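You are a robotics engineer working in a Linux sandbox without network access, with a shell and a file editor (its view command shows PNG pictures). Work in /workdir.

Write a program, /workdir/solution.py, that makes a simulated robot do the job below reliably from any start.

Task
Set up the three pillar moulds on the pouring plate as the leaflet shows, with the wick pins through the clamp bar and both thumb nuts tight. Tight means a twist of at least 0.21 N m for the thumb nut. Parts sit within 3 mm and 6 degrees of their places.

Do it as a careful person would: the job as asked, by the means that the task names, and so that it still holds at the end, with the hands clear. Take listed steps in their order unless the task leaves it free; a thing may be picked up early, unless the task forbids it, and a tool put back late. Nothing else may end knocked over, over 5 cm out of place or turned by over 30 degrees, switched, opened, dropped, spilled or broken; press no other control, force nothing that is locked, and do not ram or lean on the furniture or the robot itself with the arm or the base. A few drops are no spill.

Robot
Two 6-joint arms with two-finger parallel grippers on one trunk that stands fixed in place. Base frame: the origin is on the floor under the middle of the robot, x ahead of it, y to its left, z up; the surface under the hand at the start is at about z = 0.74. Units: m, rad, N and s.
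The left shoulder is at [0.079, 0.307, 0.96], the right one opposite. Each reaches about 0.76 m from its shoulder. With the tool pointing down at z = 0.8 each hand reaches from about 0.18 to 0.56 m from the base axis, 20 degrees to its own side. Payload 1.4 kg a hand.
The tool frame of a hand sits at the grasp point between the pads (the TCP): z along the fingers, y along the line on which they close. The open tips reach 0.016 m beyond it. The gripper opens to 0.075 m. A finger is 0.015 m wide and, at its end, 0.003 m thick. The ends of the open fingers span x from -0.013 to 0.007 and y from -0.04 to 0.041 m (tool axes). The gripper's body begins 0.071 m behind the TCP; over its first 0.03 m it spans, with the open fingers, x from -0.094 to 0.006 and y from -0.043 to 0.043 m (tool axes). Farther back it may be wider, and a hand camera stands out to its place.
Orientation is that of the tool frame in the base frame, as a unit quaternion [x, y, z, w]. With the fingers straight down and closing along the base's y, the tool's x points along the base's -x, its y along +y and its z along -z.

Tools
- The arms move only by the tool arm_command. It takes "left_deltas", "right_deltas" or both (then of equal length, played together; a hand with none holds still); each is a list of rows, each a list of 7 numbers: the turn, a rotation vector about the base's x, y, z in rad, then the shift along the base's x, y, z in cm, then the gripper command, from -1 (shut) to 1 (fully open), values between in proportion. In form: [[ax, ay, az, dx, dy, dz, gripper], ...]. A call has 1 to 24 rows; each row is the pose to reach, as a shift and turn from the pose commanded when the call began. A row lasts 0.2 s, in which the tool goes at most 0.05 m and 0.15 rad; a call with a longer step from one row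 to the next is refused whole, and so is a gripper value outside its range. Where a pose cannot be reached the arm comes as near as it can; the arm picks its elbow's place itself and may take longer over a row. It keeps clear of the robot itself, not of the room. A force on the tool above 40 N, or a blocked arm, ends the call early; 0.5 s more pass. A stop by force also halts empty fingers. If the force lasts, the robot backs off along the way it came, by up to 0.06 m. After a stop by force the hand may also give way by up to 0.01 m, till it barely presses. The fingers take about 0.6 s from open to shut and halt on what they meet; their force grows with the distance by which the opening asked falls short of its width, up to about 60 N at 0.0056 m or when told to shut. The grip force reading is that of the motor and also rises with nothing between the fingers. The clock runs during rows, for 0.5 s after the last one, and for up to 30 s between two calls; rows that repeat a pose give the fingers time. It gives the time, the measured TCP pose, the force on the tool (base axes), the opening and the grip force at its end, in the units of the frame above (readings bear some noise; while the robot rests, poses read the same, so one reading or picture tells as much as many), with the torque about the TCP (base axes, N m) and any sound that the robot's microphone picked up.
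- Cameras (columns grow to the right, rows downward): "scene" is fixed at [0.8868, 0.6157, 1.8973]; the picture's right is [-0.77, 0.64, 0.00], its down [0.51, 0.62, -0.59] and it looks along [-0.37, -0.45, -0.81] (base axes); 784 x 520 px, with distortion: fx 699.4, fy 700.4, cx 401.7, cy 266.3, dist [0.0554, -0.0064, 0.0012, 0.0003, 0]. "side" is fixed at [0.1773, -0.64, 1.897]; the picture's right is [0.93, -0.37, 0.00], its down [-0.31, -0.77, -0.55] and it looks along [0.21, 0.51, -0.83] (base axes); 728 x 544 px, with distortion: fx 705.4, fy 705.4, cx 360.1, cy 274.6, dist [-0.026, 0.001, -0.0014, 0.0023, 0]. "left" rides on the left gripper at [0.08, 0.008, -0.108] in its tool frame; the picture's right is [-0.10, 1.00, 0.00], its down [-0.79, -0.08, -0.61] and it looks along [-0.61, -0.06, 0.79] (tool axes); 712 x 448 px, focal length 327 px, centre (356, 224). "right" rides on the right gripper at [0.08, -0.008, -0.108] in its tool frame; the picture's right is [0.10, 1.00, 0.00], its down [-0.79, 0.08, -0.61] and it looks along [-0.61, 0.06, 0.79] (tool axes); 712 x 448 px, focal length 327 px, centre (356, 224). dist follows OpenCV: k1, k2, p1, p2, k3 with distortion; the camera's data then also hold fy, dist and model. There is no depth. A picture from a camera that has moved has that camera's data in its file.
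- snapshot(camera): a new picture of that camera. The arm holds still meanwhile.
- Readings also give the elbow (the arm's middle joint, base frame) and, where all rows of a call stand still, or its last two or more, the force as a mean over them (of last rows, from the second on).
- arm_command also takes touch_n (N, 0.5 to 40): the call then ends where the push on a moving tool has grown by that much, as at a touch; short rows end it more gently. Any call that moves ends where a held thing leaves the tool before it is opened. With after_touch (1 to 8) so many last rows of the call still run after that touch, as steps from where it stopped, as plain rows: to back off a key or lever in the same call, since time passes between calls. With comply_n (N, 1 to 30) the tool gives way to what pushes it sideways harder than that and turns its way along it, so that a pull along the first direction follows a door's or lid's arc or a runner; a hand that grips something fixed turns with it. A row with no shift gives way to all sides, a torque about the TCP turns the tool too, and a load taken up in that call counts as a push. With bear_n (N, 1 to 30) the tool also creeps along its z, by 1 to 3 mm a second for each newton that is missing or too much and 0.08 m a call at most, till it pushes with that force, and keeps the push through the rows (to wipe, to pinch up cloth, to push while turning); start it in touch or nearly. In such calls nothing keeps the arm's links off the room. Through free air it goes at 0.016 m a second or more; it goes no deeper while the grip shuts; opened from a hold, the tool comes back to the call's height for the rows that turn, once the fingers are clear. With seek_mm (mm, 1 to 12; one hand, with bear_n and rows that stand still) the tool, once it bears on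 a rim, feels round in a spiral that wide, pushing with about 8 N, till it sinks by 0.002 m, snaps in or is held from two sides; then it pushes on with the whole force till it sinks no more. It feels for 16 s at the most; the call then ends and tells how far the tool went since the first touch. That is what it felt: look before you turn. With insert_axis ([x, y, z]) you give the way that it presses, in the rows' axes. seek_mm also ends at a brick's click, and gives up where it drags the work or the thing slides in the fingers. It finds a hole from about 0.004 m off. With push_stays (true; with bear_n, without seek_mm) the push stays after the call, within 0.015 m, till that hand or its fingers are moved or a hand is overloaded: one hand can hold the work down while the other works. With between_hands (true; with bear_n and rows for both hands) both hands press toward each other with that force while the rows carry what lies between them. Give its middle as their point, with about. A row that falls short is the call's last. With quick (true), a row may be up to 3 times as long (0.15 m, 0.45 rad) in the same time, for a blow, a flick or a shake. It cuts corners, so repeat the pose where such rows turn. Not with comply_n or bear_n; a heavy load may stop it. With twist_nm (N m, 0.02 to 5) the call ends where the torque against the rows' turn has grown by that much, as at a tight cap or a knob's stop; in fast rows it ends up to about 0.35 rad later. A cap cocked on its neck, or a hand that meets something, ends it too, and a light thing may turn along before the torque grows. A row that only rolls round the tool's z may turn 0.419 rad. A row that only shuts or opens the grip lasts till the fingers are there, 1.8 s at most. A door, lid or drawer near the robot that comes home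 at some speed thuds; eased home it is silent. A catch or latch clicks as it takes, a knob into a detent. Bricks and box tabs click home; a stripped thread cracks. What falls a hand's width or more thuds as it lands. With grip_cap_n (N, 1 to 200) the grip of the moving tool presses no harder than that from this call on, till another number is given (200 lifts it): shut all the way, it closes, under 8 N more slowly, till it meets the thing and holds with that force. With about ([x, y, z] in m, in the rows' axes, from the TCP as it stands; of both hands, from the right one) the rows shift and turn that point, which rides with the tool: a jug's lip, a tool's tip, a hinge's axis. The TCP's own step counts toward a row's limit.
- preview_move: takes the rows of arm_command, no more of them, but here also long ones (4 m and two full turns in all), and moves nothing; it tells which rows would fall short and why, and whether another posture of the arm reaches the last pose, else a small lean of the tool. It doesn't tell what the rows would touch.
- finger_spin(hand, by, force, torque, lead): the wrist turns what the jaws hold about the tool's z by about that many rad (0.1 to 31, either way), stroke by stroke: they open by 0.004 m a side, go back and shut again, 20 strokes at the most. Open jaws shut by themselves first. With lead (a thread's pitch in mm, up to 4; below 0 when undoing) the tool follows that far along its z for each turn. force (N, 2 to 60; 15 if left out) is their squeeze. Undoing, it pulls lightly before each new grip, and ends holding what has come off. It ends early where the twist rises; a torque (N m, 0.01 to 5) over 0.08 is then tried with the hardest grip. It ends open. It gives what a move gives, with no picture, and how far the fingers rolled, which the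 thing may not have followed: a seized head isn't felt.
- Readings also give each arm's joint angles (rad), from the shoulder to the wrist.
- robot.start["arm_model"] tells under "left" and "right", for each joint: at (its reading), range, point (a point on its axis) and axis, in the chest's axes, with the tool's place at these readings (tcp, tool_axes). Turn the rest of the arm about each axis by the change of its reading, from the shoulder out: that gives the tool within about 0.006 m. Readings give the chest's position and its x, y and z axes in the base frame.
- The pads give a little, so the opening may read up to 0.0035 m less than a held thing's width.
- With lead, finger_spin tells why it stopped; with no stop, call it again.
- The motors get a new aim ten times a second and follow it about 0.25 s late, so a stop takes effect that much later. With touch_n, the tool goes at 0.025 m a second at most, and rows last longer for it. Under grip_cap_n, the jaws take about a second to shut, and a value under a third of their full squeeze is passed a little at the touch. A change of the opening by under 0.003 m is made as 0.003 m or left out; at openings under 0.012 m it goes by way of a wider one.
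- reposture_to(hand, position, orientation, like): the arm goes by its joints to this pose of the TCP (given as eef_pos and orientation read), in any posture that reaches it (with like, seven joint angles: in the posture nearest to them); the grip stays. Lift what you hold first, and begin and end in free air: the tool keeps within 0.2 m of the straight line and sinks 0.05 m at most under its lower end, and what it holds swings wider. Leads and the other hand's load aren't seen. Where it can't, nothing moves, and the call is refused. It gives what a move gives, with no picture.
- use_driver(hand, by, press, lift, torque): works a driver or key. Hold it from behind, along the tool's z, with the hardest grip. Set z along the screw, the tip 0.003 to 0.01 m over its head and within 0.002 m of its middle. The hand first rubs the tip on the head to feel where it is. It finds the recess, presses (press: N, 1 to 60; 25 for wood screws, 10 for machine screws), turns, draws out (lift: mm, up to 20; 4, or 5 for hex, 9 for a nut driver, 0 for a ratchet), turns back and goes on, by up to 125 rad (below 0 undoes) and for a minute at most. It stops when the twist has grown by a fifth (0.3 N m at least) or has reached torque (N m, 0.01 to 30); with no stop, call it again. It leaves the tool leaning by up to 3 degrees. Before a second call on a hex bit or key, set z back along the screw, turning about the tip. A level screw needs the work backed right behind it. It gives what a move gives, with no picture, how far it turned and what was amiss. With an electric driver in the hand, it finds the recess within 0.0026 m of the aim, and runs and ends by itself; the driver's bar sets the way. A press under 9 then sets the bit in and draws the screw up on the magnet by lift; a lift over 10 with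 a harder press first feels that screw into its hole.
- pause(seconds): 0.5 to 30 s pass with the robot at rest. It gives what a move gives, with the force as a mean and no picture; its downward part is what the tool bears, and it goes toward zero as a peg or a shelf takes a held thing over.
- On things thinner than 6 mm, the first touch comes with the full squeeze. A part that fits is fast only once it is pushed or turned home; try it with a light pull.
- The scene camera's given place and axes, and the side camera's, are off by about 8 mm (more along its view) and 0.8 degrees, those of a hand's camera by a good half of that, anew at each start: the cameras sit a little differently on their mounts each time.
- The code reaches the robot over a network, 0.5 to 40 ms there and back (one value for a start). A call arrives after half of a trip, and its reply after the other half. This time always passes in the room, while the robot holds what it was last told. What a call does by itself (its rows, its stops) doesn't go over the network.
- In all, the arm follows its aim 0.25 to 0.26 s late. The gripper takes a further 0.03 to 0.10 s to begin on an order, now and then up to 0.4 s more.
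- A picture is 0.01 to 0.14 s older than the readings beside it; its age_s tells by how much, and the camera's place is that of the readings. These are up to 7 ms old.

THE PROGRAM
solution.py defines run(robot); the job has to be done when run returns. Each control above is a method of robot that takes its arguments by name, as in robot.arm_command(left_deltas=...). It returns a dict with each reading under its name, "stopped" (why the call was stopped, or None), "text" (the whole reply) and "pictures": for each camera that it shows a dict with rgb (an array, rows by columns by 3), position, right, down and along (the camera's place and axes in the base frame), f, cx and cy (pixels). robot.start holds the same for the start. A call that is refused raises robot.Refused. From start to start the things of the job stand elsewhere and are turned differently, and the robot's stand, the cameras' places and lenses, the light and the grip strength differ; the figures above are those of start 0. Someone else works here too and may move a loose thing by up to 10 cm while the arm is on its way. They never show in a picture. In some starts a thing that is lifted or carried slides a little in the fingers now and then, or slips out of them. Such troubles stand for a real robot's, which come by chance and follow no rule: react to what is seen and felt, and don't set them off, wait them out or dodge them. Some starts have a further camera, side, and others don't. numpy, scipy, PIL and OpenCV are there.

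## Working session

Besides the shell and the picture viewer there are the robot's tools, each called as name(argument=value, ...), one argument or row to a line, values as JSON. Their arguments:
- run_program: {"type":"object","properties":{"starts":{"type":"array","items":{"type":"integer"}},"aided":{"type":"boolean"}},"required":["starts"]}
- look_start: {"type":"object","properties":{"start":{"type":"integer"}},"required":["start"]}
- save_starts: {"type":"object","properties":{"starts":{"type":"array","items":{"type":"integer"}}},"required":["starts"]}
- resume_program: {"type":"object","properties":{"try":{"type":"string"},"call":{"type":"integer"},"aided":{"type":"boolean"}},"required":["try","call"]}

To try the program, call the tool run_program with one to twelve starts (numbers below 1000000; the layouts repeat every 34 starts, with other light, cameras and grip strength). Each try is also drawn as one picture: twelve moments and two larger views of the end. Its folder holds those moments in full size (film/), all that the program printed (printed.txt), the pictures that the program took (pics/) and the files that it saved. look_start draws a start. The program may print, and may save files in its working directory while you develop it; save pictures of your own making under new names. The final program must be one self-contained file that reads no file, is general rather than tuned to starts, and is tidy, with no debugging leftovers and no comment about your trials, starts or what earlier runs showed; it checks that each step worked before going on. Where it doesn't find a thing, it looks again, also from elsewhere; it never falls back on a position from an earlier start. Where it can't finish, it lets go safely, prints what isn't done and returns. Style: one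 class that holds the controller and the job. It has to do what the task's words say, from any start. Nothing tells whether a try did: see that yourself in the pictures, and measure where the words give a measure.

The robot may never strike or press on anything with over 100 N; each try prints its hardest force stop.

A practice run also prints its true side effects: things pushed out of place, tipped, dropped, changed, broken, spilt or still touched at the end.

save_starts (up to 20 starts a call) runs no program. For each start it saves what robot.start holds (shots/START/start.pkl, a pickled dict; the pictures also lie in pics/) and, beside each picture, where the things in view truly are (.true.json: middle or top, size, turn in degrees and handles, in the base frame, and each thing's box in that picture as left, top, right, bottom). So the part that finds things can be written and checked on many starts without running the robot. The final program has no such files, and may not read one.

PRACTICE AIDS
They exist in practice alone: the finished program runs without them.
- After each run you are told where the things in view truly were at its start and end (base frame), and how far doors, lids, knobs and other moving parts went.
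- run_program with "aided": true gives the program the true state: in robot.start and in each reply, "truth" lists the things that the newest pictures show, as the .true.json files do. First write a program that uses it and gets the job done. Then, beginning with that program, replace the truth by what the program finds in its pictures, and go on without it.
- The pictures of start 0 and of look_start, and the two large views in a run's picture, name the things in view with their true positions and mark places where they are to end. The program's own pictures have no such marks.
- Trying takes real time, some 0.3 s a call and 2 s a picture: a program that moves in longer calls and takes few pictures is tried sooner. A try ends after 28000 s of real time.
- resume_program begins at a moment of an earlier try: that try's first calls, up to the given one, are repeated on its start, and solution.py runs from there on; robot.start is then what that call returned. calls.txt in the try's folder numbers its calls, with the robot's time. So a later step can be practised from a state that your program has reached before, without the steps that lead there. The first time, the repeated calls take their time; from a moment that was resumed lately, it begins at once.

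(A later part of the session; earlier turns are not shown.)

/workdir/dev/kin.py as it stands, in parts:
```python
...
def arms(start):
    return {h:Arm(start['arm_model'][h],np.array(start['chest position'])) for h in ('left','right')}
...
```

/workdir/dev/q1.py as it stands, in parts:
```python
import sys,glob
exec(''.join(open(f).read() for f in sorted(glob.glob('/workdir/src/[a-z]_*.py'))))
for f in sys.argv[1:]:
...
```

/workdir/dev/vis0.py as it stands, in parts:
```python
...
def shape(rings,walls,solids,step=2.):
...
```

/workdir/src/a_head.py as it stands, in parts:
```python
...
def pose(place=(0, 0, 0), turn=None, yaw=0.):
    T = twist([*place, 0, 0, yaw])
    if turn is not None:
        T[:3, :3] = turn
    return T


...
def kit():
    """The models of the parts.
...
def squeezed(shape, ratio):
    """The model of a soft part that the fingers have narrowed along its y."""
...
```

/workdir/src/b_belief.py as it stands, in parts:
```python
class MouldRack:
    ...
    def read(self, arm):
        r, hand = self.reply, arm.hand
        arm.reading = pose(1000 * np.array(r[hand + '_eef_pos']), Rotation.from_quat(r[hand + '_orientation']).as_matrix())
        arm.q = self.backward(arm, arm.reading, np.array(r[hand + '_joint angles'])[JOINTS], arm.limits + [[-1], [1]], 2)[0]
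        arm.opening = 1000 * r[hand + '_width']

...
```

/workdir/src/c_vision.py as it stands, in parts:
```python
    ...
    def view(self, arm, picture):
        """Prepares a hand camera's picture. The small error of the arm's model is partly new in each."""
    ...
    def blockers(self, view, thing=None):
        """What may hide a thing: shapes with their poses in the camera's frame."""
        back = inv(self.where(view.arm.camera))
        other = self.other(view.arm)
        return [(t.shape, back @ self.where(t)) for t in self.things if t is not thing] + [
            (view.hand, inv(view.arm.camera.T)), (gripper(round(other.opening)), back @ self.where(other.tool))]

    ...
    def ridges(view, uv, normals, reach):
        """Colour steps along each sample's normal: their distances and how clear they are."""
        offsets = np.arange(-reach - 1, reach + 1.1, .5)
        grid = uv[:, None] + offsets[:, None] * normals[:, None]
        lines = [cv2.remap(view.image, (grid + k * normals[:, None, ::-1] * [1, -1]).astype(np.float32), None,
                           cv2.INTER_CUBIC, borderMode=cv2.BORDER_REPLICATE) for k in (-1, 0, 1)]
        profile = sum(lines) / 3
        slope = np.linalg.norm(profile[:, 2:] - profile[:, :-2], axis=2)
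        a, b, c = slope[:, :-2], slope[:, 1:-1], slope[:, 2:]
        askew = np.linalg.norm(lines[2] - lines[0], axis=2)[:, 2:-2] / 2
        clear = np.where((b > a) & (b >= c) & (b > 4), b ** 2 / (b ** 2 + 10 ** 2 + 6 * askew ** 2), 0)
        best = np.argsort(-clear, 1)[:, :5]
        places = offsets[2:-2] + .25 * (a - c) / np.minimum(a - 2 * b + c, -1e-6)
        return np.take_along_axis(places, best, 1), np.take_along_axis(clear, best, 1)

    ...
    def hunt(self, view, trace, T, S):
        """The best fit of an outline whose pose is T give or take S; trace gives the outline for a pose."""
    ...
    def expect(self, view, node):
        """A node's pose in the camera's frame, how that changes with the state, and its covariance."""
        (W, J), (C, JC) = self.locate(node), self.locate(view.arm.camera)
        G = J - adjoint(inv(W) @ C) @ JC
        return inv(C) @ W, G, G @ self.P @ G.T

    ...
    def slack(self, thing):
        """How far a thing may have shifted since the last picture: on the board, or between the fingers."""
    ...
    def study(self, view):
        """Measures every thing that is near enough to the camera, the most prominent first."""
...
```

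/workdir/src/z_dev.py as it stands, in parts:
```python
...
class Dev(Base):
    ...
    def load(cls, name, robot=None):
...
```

```bash
cd /workdir; cat > dev/q2.py <<'EOF'
"""present / displaced scores for ridge variants"""
import sys,glob,collections
src=''.join(open(f).read() for f in sorted(glob.glob('/workdir/src/[a-z]_*.py')))
src=src.replace("(b > 4), b ** 2 / (b ** 2 + 10 ** 2 + 6 * askew ** 2)","(b > PAR[0]), b ** 2 / (b ** 2 + PAR[1] ** 2 + PAR[2] * askew ** 2)")
exec(src)
rng=np.random.default_rng(1)
variants=eval(sys.argv[1])
for run in sys.argv[2:]:
  res=collections.defaultdict(list); noise=[]
  files=sorted(glob.glob(f'runs/{run}/lk_*.pkl'),key=lambda f:int(f.split('_')[-1][:-4]))
  for f in files[3::2][:14]:
    m=Dev.load(f); a=m.arms[m.hand]
    if a.hand!='left': continue
    v=m.view(a,m.picture); PAR=(4,10,6); m.study(v)
    g=np.linalg.norm(v.image[:,2:]-v.image[:,:-2],axis=2); noise.append(np.percentile(g,[25,50]))
    for t in m.things:
        if t.score is None or t.score<.4: continue
        T,G,S=m.expect(v,t); tr=partial(m.outline,v,t.shape,m.blockers(v,t)); S=S+m.slack(t)
        d=rng.uniform(8,40); an=rng.uniform(0,6.3); D=pose([d*np.cos(an),d*np.sin(an),0])
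        for PAR in variants:
            res[PAR,t.name.split()[-1],0].append(m.hunt(v,tr,T,S).score)
            res[PAR,t.name.split()[-1],1].append(m.hunt(v,tr,T@D,S).score)
  print(run,'noise',np.mean(noise,0))
  for PAR in variants:
    print('  ',PAR,'  '.join(f"{n}: {np.min(res[PAR,n,0]):.2f}/{np.median(res[PAR,n,0]):.2f} vs {np.median(res[PAR,n,1]):.2f}/{np.max(res[PAR,n,1]):.2f}" for n in ('plate','seal','pin','tube','bar') if res[PAR,n,0]))
EOF
python3 dev/q2.py "[(4,10,6),(3,7,6),(2.5,5,8),(2,4,12),(2,3,20)]" 030_start0 030_start5 030_start23
```

```text
030_start0 noise [1.35 2.57]
   (4, 10, 6) plate: 0.50/0.55 vs 0.19/0.34  seal: 0.41/0.57 vs 0.17/0.39  pin: 0.52/0.59 vs 0.18/0.50  bar: 0.66/0.70 vs 0.24/0.57
   (3, 7, 6) plate: 0.52/0.56 vs 0.22/0.36  seal: 0.41/0.59 vs 0.21/0.40  pin: 0.54/0.60 vs 0.22/0.51  bar: 0.68/0.71 vs 0.28/0.59
   (2.5, 5, 8) plate: 0.53/0.56 vs 0.24/0.37  seal: 0.42/0.59 vs 0.22/0.38  pin: 0.53/0.60 vs 0.24/0.50  bar: 0.68/0.71 vs 0.31/0.59
   (2, 4, 12) plate: 0.52/0.55 vs 0.24/0.36  seal: 0.41/0.58 vs 0.21/0.36  pin: 0.53/0.58 vs 0.25/0.49  bar: 0.68/0.71 vs 0.32/0.59
   (2, 3, 20) plate: 0.50/0.54 vs 0.23/0.33  seal: 0.39/0.56 vs 0.19/0.35  pin: 0.51/0.55 vs 0.24/0.48  bar: 0.66/0.70 vs 0.31/0.58
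030_start5 noise [0.99 1.84]
   (4, 10, 6) plate: 0.48/0.49 vs 0.16/0.40  seal: 0.59/0.64 vs 0.22/0.44  pin: 0.64/0.64 vs 0.09/0.09  tube: 0.57/0.60 vs 0.17/0.30  bar: 0.63/0.63 vs 0.17/0.17
   (3, 7, 6) plate: 0.50/0.51 vs 0.16/0.42  seal: 0.61/0.66 vs 0.24/0.47  pin: 0.65/0.65 vs 0.10/0.10  tube: 0.60/0.62 vs 0.21/0.34  bar: 0.66/0.66 vs 0.17/0.17
   (2.5, 5, 8) plate: 0.51/0.52 vs 0.15/0.43  seal: 0.60/0.66 vs 0.24/0.48  pin: 0.65/0.65 vs 0.10/0.10  tube: 0.60/0.63 vs 0.22/0.37  bar: 0.68/0.68 vs 0.21/0.21
   (2, 4, 12) plate: 0.50/0.51 vs 0.18/0.43  seal: 0.59/0.64 vs 0.25/0.47  pin: 0.63/0.63 vs 0.11/0.11  tube: 0.58/0.62 vs 0.21/0.38  bar: 0.68/0.68 vs 0.22/0.22
   (2, 3, 20) plate: 0.50/0.50 vs 0.16/0.42  seal: 0.56/0.62 vs 0.24/0.45  pin: 0.61/0.61 vs 0.10/0.10  tube: 0.56/0.60 vs 0.20/0.39  bar: 0.67/0.67 vs 0.22/0.22
030_start23 noise [1.41 2.74]
   (4, 10, 6) plate: 0.56/0.63 vs 0.21/0.44  seal: 0.56/0.69 vs 0.30/0.52  pin: 0.68/0.71 vs 0.27/0.45  tube: 0.68/0.68 vs 0.20/0.20  bar: 0.69/0.70 vs 0.51/0.57
   (3, 7, 6) plate: 0.58/0.65 vs 0.24/0.45  seal: 0.57/0.69 vs 0.33/0.54  pin: 0.69/0.71 vs 0.30/0.48  tube: 0.70/0.70 vs 0.24/0.24  bar: 0.70/0.72 vs 0.51/0.59
   (2.5, 5, 8) plate: 0.59/0.65 vs 0.26/0.48  seal: 0.56/0.69 vs 0.32/0.53  pin: 0.68/0.71 vs 0.31/0.47  tube: 0.71/0.71 vs 0.26/0.26  bar: 0.70/0.72 vs 0.53/0.59
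   (2, 4, 12) plate: 0.58/0.65 vs 0.27/0.46  seal: 0.55/0.67 vs 0.31/0.51  pin: 0.66/0.69 vs 0.28/0.46  tube: 0.70/0.70 vs 0.26/0.26  bar: 0.69/0.70 vs 0.52/0.58
   (2, 3, 20) plate: 0.57/0.63 vs 0.26/0.45  seal: 0.53/0.65 vs 0.28/0.49  pin: 0.63/0.67 vs 0.26/0.43  tube: 0.69/0.69 vs 0.25/0.25  bar: 0.67/0.69 vs 0.50/0.56
```

```bash
cd /workdir; cat > dev/q3.py <<'EOF'
import sys,glob,collections
exec(''.join(open(f).read() for f in sorted(glob.glob('/workdir/src/[a-z]_*.py'))))
for f in ['030_start0/lk_62','030_start0/lk_64','030_start0/lk_78','030_start23/lk_92','030_start23/lk_100','030_start23/lk_116','030_start23/lk_118']:
    m=Dev.load('runs/'+f+'.pkl'); a=m.arms[m.hand]; v=m.view(a,m.picture); t=a.load; out=[]
    for r in np.arange(.72,1.03,.03):
        t.shape=squeezed(m.kit[t.name],r)
        T,G,S=m.expect(v,t); out.append(f"{r:.2f}:{m.hunt(v,partial(m.outline,v,t.shape,m.blockers(v,t)),T,S+4*m.slack(t)).score:.2f}")
    print(f,t.name,a.opening,'model',round((a.opening+1.3)/t.shape.width,2),' '.join(out))
EOF
python3 dev/q3.py
```

```text
030_start0/lk_62 hexagon seal 30.599999999999998 model 0.79 0.72:0.50 0.75:0.55 0.78:0.54 0.81:0.48 0.84:0.46 0.87:0.46 0.90:0.44 0.93:0.43 0.96:0.42 0.99:0.41 1.02:0.41
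030_start0/lk_64 hexagon seal 30.599999999999998 model 0.79 0.72:0.52 0.75:0.55 0.78:0.51 0.81:0.44 0.84:0.44 0.87:0.43 0.90:0.41 0.93:0.40 0.96:0.39 0.99:0.38 1.02:0.37
030_start0/lk_78 hexagon seal 30.599999999999998 model 0.79 0.72:0.49 0.75:0.54 0.78:0.56 0.81:0.53 0.84:0.48 0.87:0.46 0.90:0.46 0.93:0.43 0.96:0.42 0.99:0.42 1.02:0.43
030_start23/lk_92 hexagon seal 32.5 model 0.84 0.72:0.56 0.75:0.59 0.78:0.63 0.81:0.65 0.84:0.65 0.87:0.59 0.90:0.56 0.93:0.55 0.96:0.54 0.99:0.54 1.02:0.53
030_start23/lk_100 hexagon seal 32.300000000000004 model 0.84 0.72:0.56 0.75:0.54 0.78:0.62 0.81:0.64 0.84:0.64 0.87:0.61 0.90:0.56 0.93:0.55 0.96:0.54 0.99:0.53 1.02:0.51
030_start23/lk_116 round seal 41.7 model 0.97 0.72:0.37 0.75:0.39 0.78:0.41 0.81:0.43 0.84:0.55 0.87:0.52 0.90:0.58 0.93:0.66 0.96:0.68 0.99:0.64 1.02:0.58
030_start23/lk_118 round seal 41.7 model 0.97 0.72:0.37 0.75:0.39 0.78:0.42 0.81:0.45 0.84:0.47 0.87:0.56 0.90:0.58 0.93:0.67 0.96:0.69 0.99:0.65 1.02:0.59
```

```bash
cd /workdir; wc -l src/*.py; cat src/a_head.py
```

```text
  290 src/a_head.py
  151 src/b_belief.py
  359 src/c_vision.py
  131 src/d_motion.py
   69 src/e_plan.py
  338 src/f_job.py
  162 src/z_dev.py
 1500 total
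"""Sets up the pillar mould rack: seals, wick pins, tubes, clamp bar, collars and thumb nuts.

Lengths are in mm, angles in rad, poses are 4 x 4 matrices. The hand cameras measure each part by
fitting its edges. One Kalman filter holds the parts' poses together with the errors of the arms
and of the camera mounts, so every picture also calibrates the arm that took it.
"""
from functools import cache, partial
from types import SimpleNamespace as Record

import cv2
import numpy as np
from scipy.spatial import ConvexHull
from scipy.spatial.transform import Rotation

HANDS = ('left', 'right')
JOINTS = [0, 1, 3, 4, 5, 6]             # the six real joints among the seven readings
FRICTION = np.array([4, 8, 6, 4, 6, 4]) / 1000      # by how much each joint trails its command
STIFFNESS = np.array([80, 80, 80, 10, 10, 10])      # of the joints, in N m per rad
DEG = np.pi / 180
BOARD = 751.                            # the height of the work board
OPEN = 75.
POCKETS = {'hexagon': (6, 26, -78), 'round': (0, 28, 0), 'square': (4, 24, 78)}   # sides, half width, place
STUDS = (-130, 130)
STUD_TOP = 142.5
CLAMPED = 130.                          # the height of a tight nut over the board
# height: of the seat, entry: above it, where the part meets its guide, over: from where it comes down,
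# force: that pushes it home, short: how far it may stay above the seat, aside: from where the seat is first seen
SEATS = {name: Record(**dict(zip(('height', 'entry', 'over', 'force', 'short', 'aside'), numbers))) for name, numbers in dict(
    seal=(12, 5, 22, 7, 2, 0), pin=(24, 8, 25, 7, 2, 0), tube=(24, 8, 118, 10, 2, 0), bar=(109, 33.5, 48, 7, 2, -45),
    collar=(121, 21.5, 38, 0, 3, 0), nut=(135, 7.5, 25, 6, 5.8, 0)).items()}
NEEDED = {'plate': 1, 'wick pin': 3, 'clamp bar': 1, 'collar': 2, 'thumb nut': 2,
          **{f'{form} {part}': 1 for form in POCKETS for part in ('seal', 'tube')}}
FINGER_OUTLINE = np.array([[-36.9, .3, -28.5], [-14, -.7, -.1], [-5.7, -.7, 8.7], [-2.1, -.2, 14.6], [5.7, .1, 14.6],
                           [7.8, 1.7, 13.1], [8.8, 4.7, -8.9], [9.6, 6.7, -19.7], [9.2, 20.8, -52]])
GOOD = .5                               # the share of a part's edges that a picture has to show
HUES = {'round seal': 178, 'hexagon seal': 27, 'square seal': 340, 'clamp bar': 18, 'thumb nut': 43}
TRUNK = np.array([[1, 0, 0, 163], [0, 1, 0, 420], [0, -1, 0, 420], [0, 0, 1, 852.]])
LEAFLET = np.array([[0, -1, 0, -145], [0, 0, 1, 290.]])      # the space behind the plate, in the plate's frame
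STEP, FINE = 7.5 * DEG, 4 * DEG         # by how much a loose and a snug nut are turned in a row
SNUG, TIGHT = .15, .33                  # torques in N m, the second with a margin for the joints' friction
BACK = 70.                              # how far the hand stands back from a part to look at it
PAD = np.array([2.3, 0, 11])             # the point of the tool frame that is put on a part's axis


def require(condition, trouble):
    if not condition:
        raise RuntimeError(trouble)


def seen(thing):
    return thing.score is not None and thing.score > GOOD


def pose(place=(0, 0, 0), turn=None, yaw=0.):
    T = twist([*place, 0, 0, yaw])
    if turn is not None:
        T[:3, :3] = turn
    return T


def twist(x):
    """The pose, or poses, for rows of a shift and a rotation vector."""
    x = np.array(x, float)
    T = np.tile(np.eye(4), x.shape[:-1] + (1, 1))
    T[..., :3, :3] = Rotation.from_rotvec(x[..., 3:]).as_matrix()
    T[..., :3, 3] = x[..., :3]
    return T


def inv(T):
    return np.linalg.inv(T)


def put(T, points):
    return points @ np.swapaxes(T[..., :3, :3], -1, -2) + T[..., None, :3, 3]


def shifted(T, by):
    return pose(by) @ T


def gap(A, B):
    """The shift and the rotation vector that lead from pose A to pose B, in the outer frame's axes."""
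    turn = Rotation.from_matrix(B[..., :3, :3] @ np.swapaxes(A[..., :3, :3], -1, -2))
    return np.concatenate([B[..., :3, 3] - A[..., :3, 3], turn.as_rotvec()], -1)


def moved(T, by):
    """The inverse of gap: T shifted and turned about its own origin."""
    return pose(T[:3, 3] + by[:3], Rotation.from_rotvec(by[3:]).as_matrix() @ T[:3, :3])


def skew(v):
    return np.array([[0, -v[2], v[1]], [v[2], 0, -v[0]], [-v[1], v[0], 0]])


def adjoint(T):
    R = T[:3, :3]
    return np.block([[R, skew(T[:3, 3]) @ R], [np.zeros((3, 3)), R]])


def spread(across, up, tilt, turn):
    """A pose covariance from standard deviations in mm and degrees."""
    return np.diag(np.square([across, across, up, tilt * DEG, tilt * DEG, turn * DEG]))


def pointing(tilt, yaw):
    """The tool's orientation with the fingers tilted from straight down toward the heading yaw."""
    return Rotation.from_euler('ZY', [yaw, np.pi - tilt]).as_matrix()


def grip(shape, tilt, along=0.):
    """The tool's pose in the frame of a part that it holds, with the fingers closing along the part's y."""
    T = pose([along, 0, 0], pointing(tilt, 0)) @ pose(-PAD)
    return shifted(T, [0, 0, shape.tips - put(T, gripper(0).cloud[:8])[:, 2].min()])


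def alike(shape):
    """The turns that leave a part as it is."""
    count = shape.sides or 24
    return twist(np.outer(np.arange(count) * 2 * np.pi / count, np.eye(6)[5]))


def heading(T):
    return np.arctan2(T[1, 0], T[0, 0])


def upright(T):
    """The pose of a part that stands on the board under T."""
    return pose([*T[:2, 3], BOARD], yaw=heading(T))


def flats(sides):
    angle = (np.arange(sides or 24) + (sides == 6) / 2) * 2 * np.pi / (sides or 24)
    return np.c_[np.cos(angle), np.sin(angle)]


def corners(sides, half, x):
    N, h = flats(sides), np.resize(half, sides)
    return np.array([np.linalg.solve(N[[i - 1, i]], h[[i - 1, i]]) for i in range(sides)]) + [x, 0]


def line(a, b, step):
    """Samples of an edge: rows of a point, the edge's direction and the length that the sample stands for."""
    a, b = np.array(a, float), np.array(b, float)
    length = np.linalg.norm(b - a)
    n = max(2, int(length / step))
    return np.c_[a + (np.arange(n)[:, None] + .5) / n * (b - a), np.tile([*(b - a) / length, length / n], (n, 1))]


def ring(sides, half, z, x=0, step=2.):
    if sides:
        C = np.c_[corners(sides, half, x), np.full(sides, z)]
        return np.vstack([line(C[i - 1], C[i], step) for i in range(sides)])
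    n = max(12, int(2 * np.pi * half / step))
    c, s = np.cos(np.arange(n) * 2 * np.pi / n), np.sin(np.arange(n) * 2 * np.pi / n)
    return np.c_[x + half * c, half * s, np.full(n, z), -s, c, 0 * c, np.full(n, 2 * np.pi * half / n)]


def prism(sides, half, z0, z1, x=0):
    """The faces of an upright prism: rows of the outward normal and the offset."""
    N = flats(sides)
    return np.vstack([np.c_[N, np.zeros(len(N)), np.resize(half, len(N)) + N[:, 0] * x], [0, 0, 1, z1], [0, 0, -1, -z0]])


def model(rings, walls, solids, soft=False, **facts):
    """A part's look and bulk. Its origin is the middle of its underside.

    rings: level edges (sides, half width, z, x), walls: (sides, half width, z0, z1, x),
    solids: a wall's numbers and the half width and floor of a hole in it, or None.
    """
    edges = [ring(*r, step=2. if np.max(r[1]) < 100 else 5.) for r in rings]
    edges += [line([*c, z0], [*c, z1], 2.) for sides, half, z0, z1, x in walls if sides for c in corners(sides, half, x)]
    bodies = [(prism(*s[:5]), s[5] and prism(s[0], s[5][0], s[5][1], s[3] + 1, s[4])) for s in solids]
    cloud = np.vstack([ring(sides, half, z, x, 9.)[::6 if np.max(half) < 5 else 1, :3] for sides, half, z0, z1, x, _ in solids
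                       for z in np.linspace(z0, z1, 2 + int((z1 - z0) / (5 if np.max(half) < 5 else 20)))])
    middle = (cloud.min(0) + cloud.max(0)) / 2
    return Record(edges=np.vstack(edges), rods=[w[1:] for w in walls if not w[0]], bodies=bodies, cloud=cloud,
                  feet=np.array([[x, 0, 0.] for x in np.array([-1, 1]) * (cloud[:, 0].max() if facts['sides'] else 0)]),
                  soft=soft, middle=middle, radius=np.linalg.norm(cloud - middle, axis=1).max(), **facts)


def kit():
    """The models of the parts.

    sides: symmetry (0 is round), width: across the grip, tips: the fingertips' height in the grip,
    tone: points that show the part's colour.
    """
    parts = {}
    rings, walls = [(4, (149.6, 44.6), .5, 0), (4, (149.6, 44.6), 11.6, 0)], []
    solids = [(4, (149.8, 44.8), 0, 12, 0, None)]
    for form, (n, a, x) in POCKETS.items():
        rim, boss = a + .45 + 3.15 * (np.cos(np.pi / n) if n else 1), a - 5.9
        rings += [(n, rim, 12, x), (n, rim, 16.9, x), (n, a + .45, 15.5, x), (n, a + .45, 12, x)]
        solids += [(n, rim, 12, 15.5, x, (a + .45, 0)), (n, rim, 15.5, 17, x, (a + 1.8, 0))]
        parts[form + ' seal'] = model(
            [(n, half, z, 0) for half, z in ((a, .8), (a, 11.7), (boss, 12), (boss, 18.4), (boss - 1.5, 20), (13.65, 20),
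                                             (12.45, 18.8), (12.45, 12))],
            [(n, a, .8, 11.7, 0), (n, boss, 12, 18.4, 0)],
            [(n, a, .8, 11.7, 0, None), (n, boss, 11.7, 18.4, 0, (12.45, 12)), (n, boss - 1.5, 18.4, 20, 0, (13.65, 12))],
            sides=n, width=2 * boss, tips=12.6, soft=True, tone=ring(n, a - 3, 12)[:, :3])
        parts[form + ' tube'] = model(
            [(n, a - 3, 0, 0), (n, a - 3, 85, 0), (n, a - 5.5, 84.8, 0)], [(n, a - 3, 0, 85, 0)],
            [(n, a - 3, 0, 85, 0, (a - 5.5, -1))], sides=n, width=2 * a - 6, tips=54, tone=ring(n, a - 3, 60)[:, :3])
    for x in STUDS:
        rings += [(0, 3.9, 12, x), (0, 2.9, STUD_TOP, x)]
        walls += [(0, 3.95, 12, 140, x)]
        solids += [(0, 4, 12, 140.5, x, None), (0, 2.9, 140.5, STUD_TOP, x, None)]
    parts['plate'] = model(rings, walls, solids, sides=1, width=63.2, tips=12.8, tone=line([-145, 38, 12], [145, 38, 12], 9)[:, :3])
    parts['wick pin'] = model([(0, 11.8, .2, 0), (0, 12, 4.4, 0)], [(0, 1.5, 4.4, 107, 0)],
                              [(0, 12, 0, 4.4, 0, None), (0, 1.5, 4.4, 108, 0, None)],
                              sides=0, width=3, tips=42, tone=ring(0, 7, 4.4)[:, :3])
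    parts['clamp bar'] = model(
        [(4, (150, 11), 0, 0), (4, (150, 11), 12, 0)] + [(0, 4.55, 12, x) for x in STUDS]
        + [(0, 2.8, 12, x) for _, _, x in POCKETS.values()], [(4, (150, 11), 0, 12, 0)], [(4, (150, 11), 0, 12, 0, None)],
        sides=2, width=22, tips=2, tone=line([-145, 7, 12], [145, 7, 12], 9)[:, :3])
    parts['collar'] = model([(0, 11, .2, 0), (0, 11, 9, 0), (0, 4.4, 8.1, 0)], [(0, 11, 0, 9, 0)],
                            [(0, 11, 0, 8.1, 0, (4.4, -1)), (0, 11, 8.1, 9, 0, (5.5, -1))],
                            sides=0, width=22, tips=1.5, tone=ring(0, 8, 9)[:, :3])
    parts['thumb nut'] = model([(0, 14.7, 4, 0), (0, 14.7, 14, 0), (0, 13.7, 15.1, 0), (0, 4.3, 15, 0), (0, 9.3, 0, 0)],
                               [(0, 14.7, 4, 14, 0)],
                               [(0, 9.3, 0, 4, 0, None), (0, 14.7, 4, 14, 0, None), (0, 13.7, 14, 15, 0, None)],
                               sides=0, width=29, tips=3, tone=ring(0, 9, 15)[:, :3])
    return parts


def squeezed(shape, ratio):
    """The model of a soft part that the fingers have narrowed along its y."""
    def narrow(faces):
        faces = faces / [1, ratio, 1, 1]
        return faces / np.linalg.norm(faces[:, :3], axis=1)[:, None]

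    edges = shape.edges * [1, ratio, 1, 1, ratio, 1, 1]
    edges[:, 3:6] /= np.linalg.norm(edges[:, 3:6], axis=1)[:, None]
    bodies = [(narrow(body), None if hole is None else narrow(hole)) for body, hole in shape.bodies]
    return Record(**{**vars(shape), 'edges': edges, 'rods': [], 'bodies': bodies})


@cache
def gripper(opening):
    """The hand in its tool frame as convex bodies: the fingers, the body, the wrist and the camera."""
    def slab(*rows):
        return [(x, y, z) for z, x0, x1, y0, y1 in rows for x in (x0, x1) for y in (y0, y1)]

    knee = (-19, -32, 10, 0, 8)
    finger = [slab((14.6, -2.2, 5.8, 0, 2.5), (11, -5, 8, 0, 3.3), knee),
              slab(knee, (-42, -60, 10, 0, 18), (-54, -95, 10, 0, 24), (-71, -95, 10, 0, 25))]
    pieces = [(np.array(p) + [0, opening / 2, 0]) * [1, side, 1] for side in (-1, 1) for p in finger]
    pieces += [slab((-62, -94, 7, -43, 43), (-110, -94, 7, -43, 43)), slab((-110, -80, -8, -36, 36), (-205, -80, -8, -36, 36)),
               slab((-105, 0, 70, -12, 12), (-128, 0, 70, -12, 12)),
               slab((-97, 90, 91, -22, 22), (-118, 66, 109, -22, 22), (-139, 84, 85, -22, 22))]
    faces = [np.unique(ConvexHull(p).equations.round(6), axis=0) * [1, 1, 1, -1] for p in pieces]
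    edges = np.vstack([line(*(FINGER_OUTLINE[i:i + 2] + [0, opening / 2, 0]) * [1, side, 1], 2.)
                       for side in (-1, 1) for i in range(len(FINGER_OUTLINE) - 1)])
    return Record(faces=faces, bodies=[(f + [0, 0, 0, 1.2], None) for f in faces[:5]], cloud=np.vstack(pieces), edges=edges,
                  rods=[], middle=np.array([-40., 0, -45]), radius=120.)


def apart(bodies, points):
    """The least distance of the points from any of the convex bodies."""
    faces = np.vstack(bodies)
    starts = np.cumsum([0] + [len(body) for body in bodies[:-1]])
    return np.maximum.reduceat(points @ faces[:, :3].T - faces[:, 3], starts, axis=1).min()


def carried(T, faces):
    """The faces of a body that has been moved to the pose T."""
    normals = faces[:, :3] @ T[:3, :3].T
    return np.c_[normals, faces[:, 3] + normals @ T[:3, 3]]


def crossing(faces, grow, points, eye):
    """The stretch of each line of sight, from its point (0) to the eye (1), that lies inside a convex body."""
    a = points @ faces[:, :3].T - faces[:, 3] - grow
    d = faces[:, :3] @ eye - faces[:, 3] - grow - a
    t = -a / np.where(np.abs(d) < 1e-9, 1e-9, d)
    return np.where(d <= -1e-9, t, 0).max(1), np.where(d > -1e-9, t, 1).min(1)


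def hidden(shape, points, eye):
    result = np.zeros(len(points), bool)
    for body, hole in shape.bodies:
        enter, leave = crossing(body, -.3, points, eye)
        hit = leave > enter
        if hole is not None and hit.any():
            first, last = crossing(hole, .3, points[hit], eye)
            hit[hit] = (first > enter[hit] + 1e-6) | (last < leave[hit] - 1e-6)
        result |= hit
    return result
```

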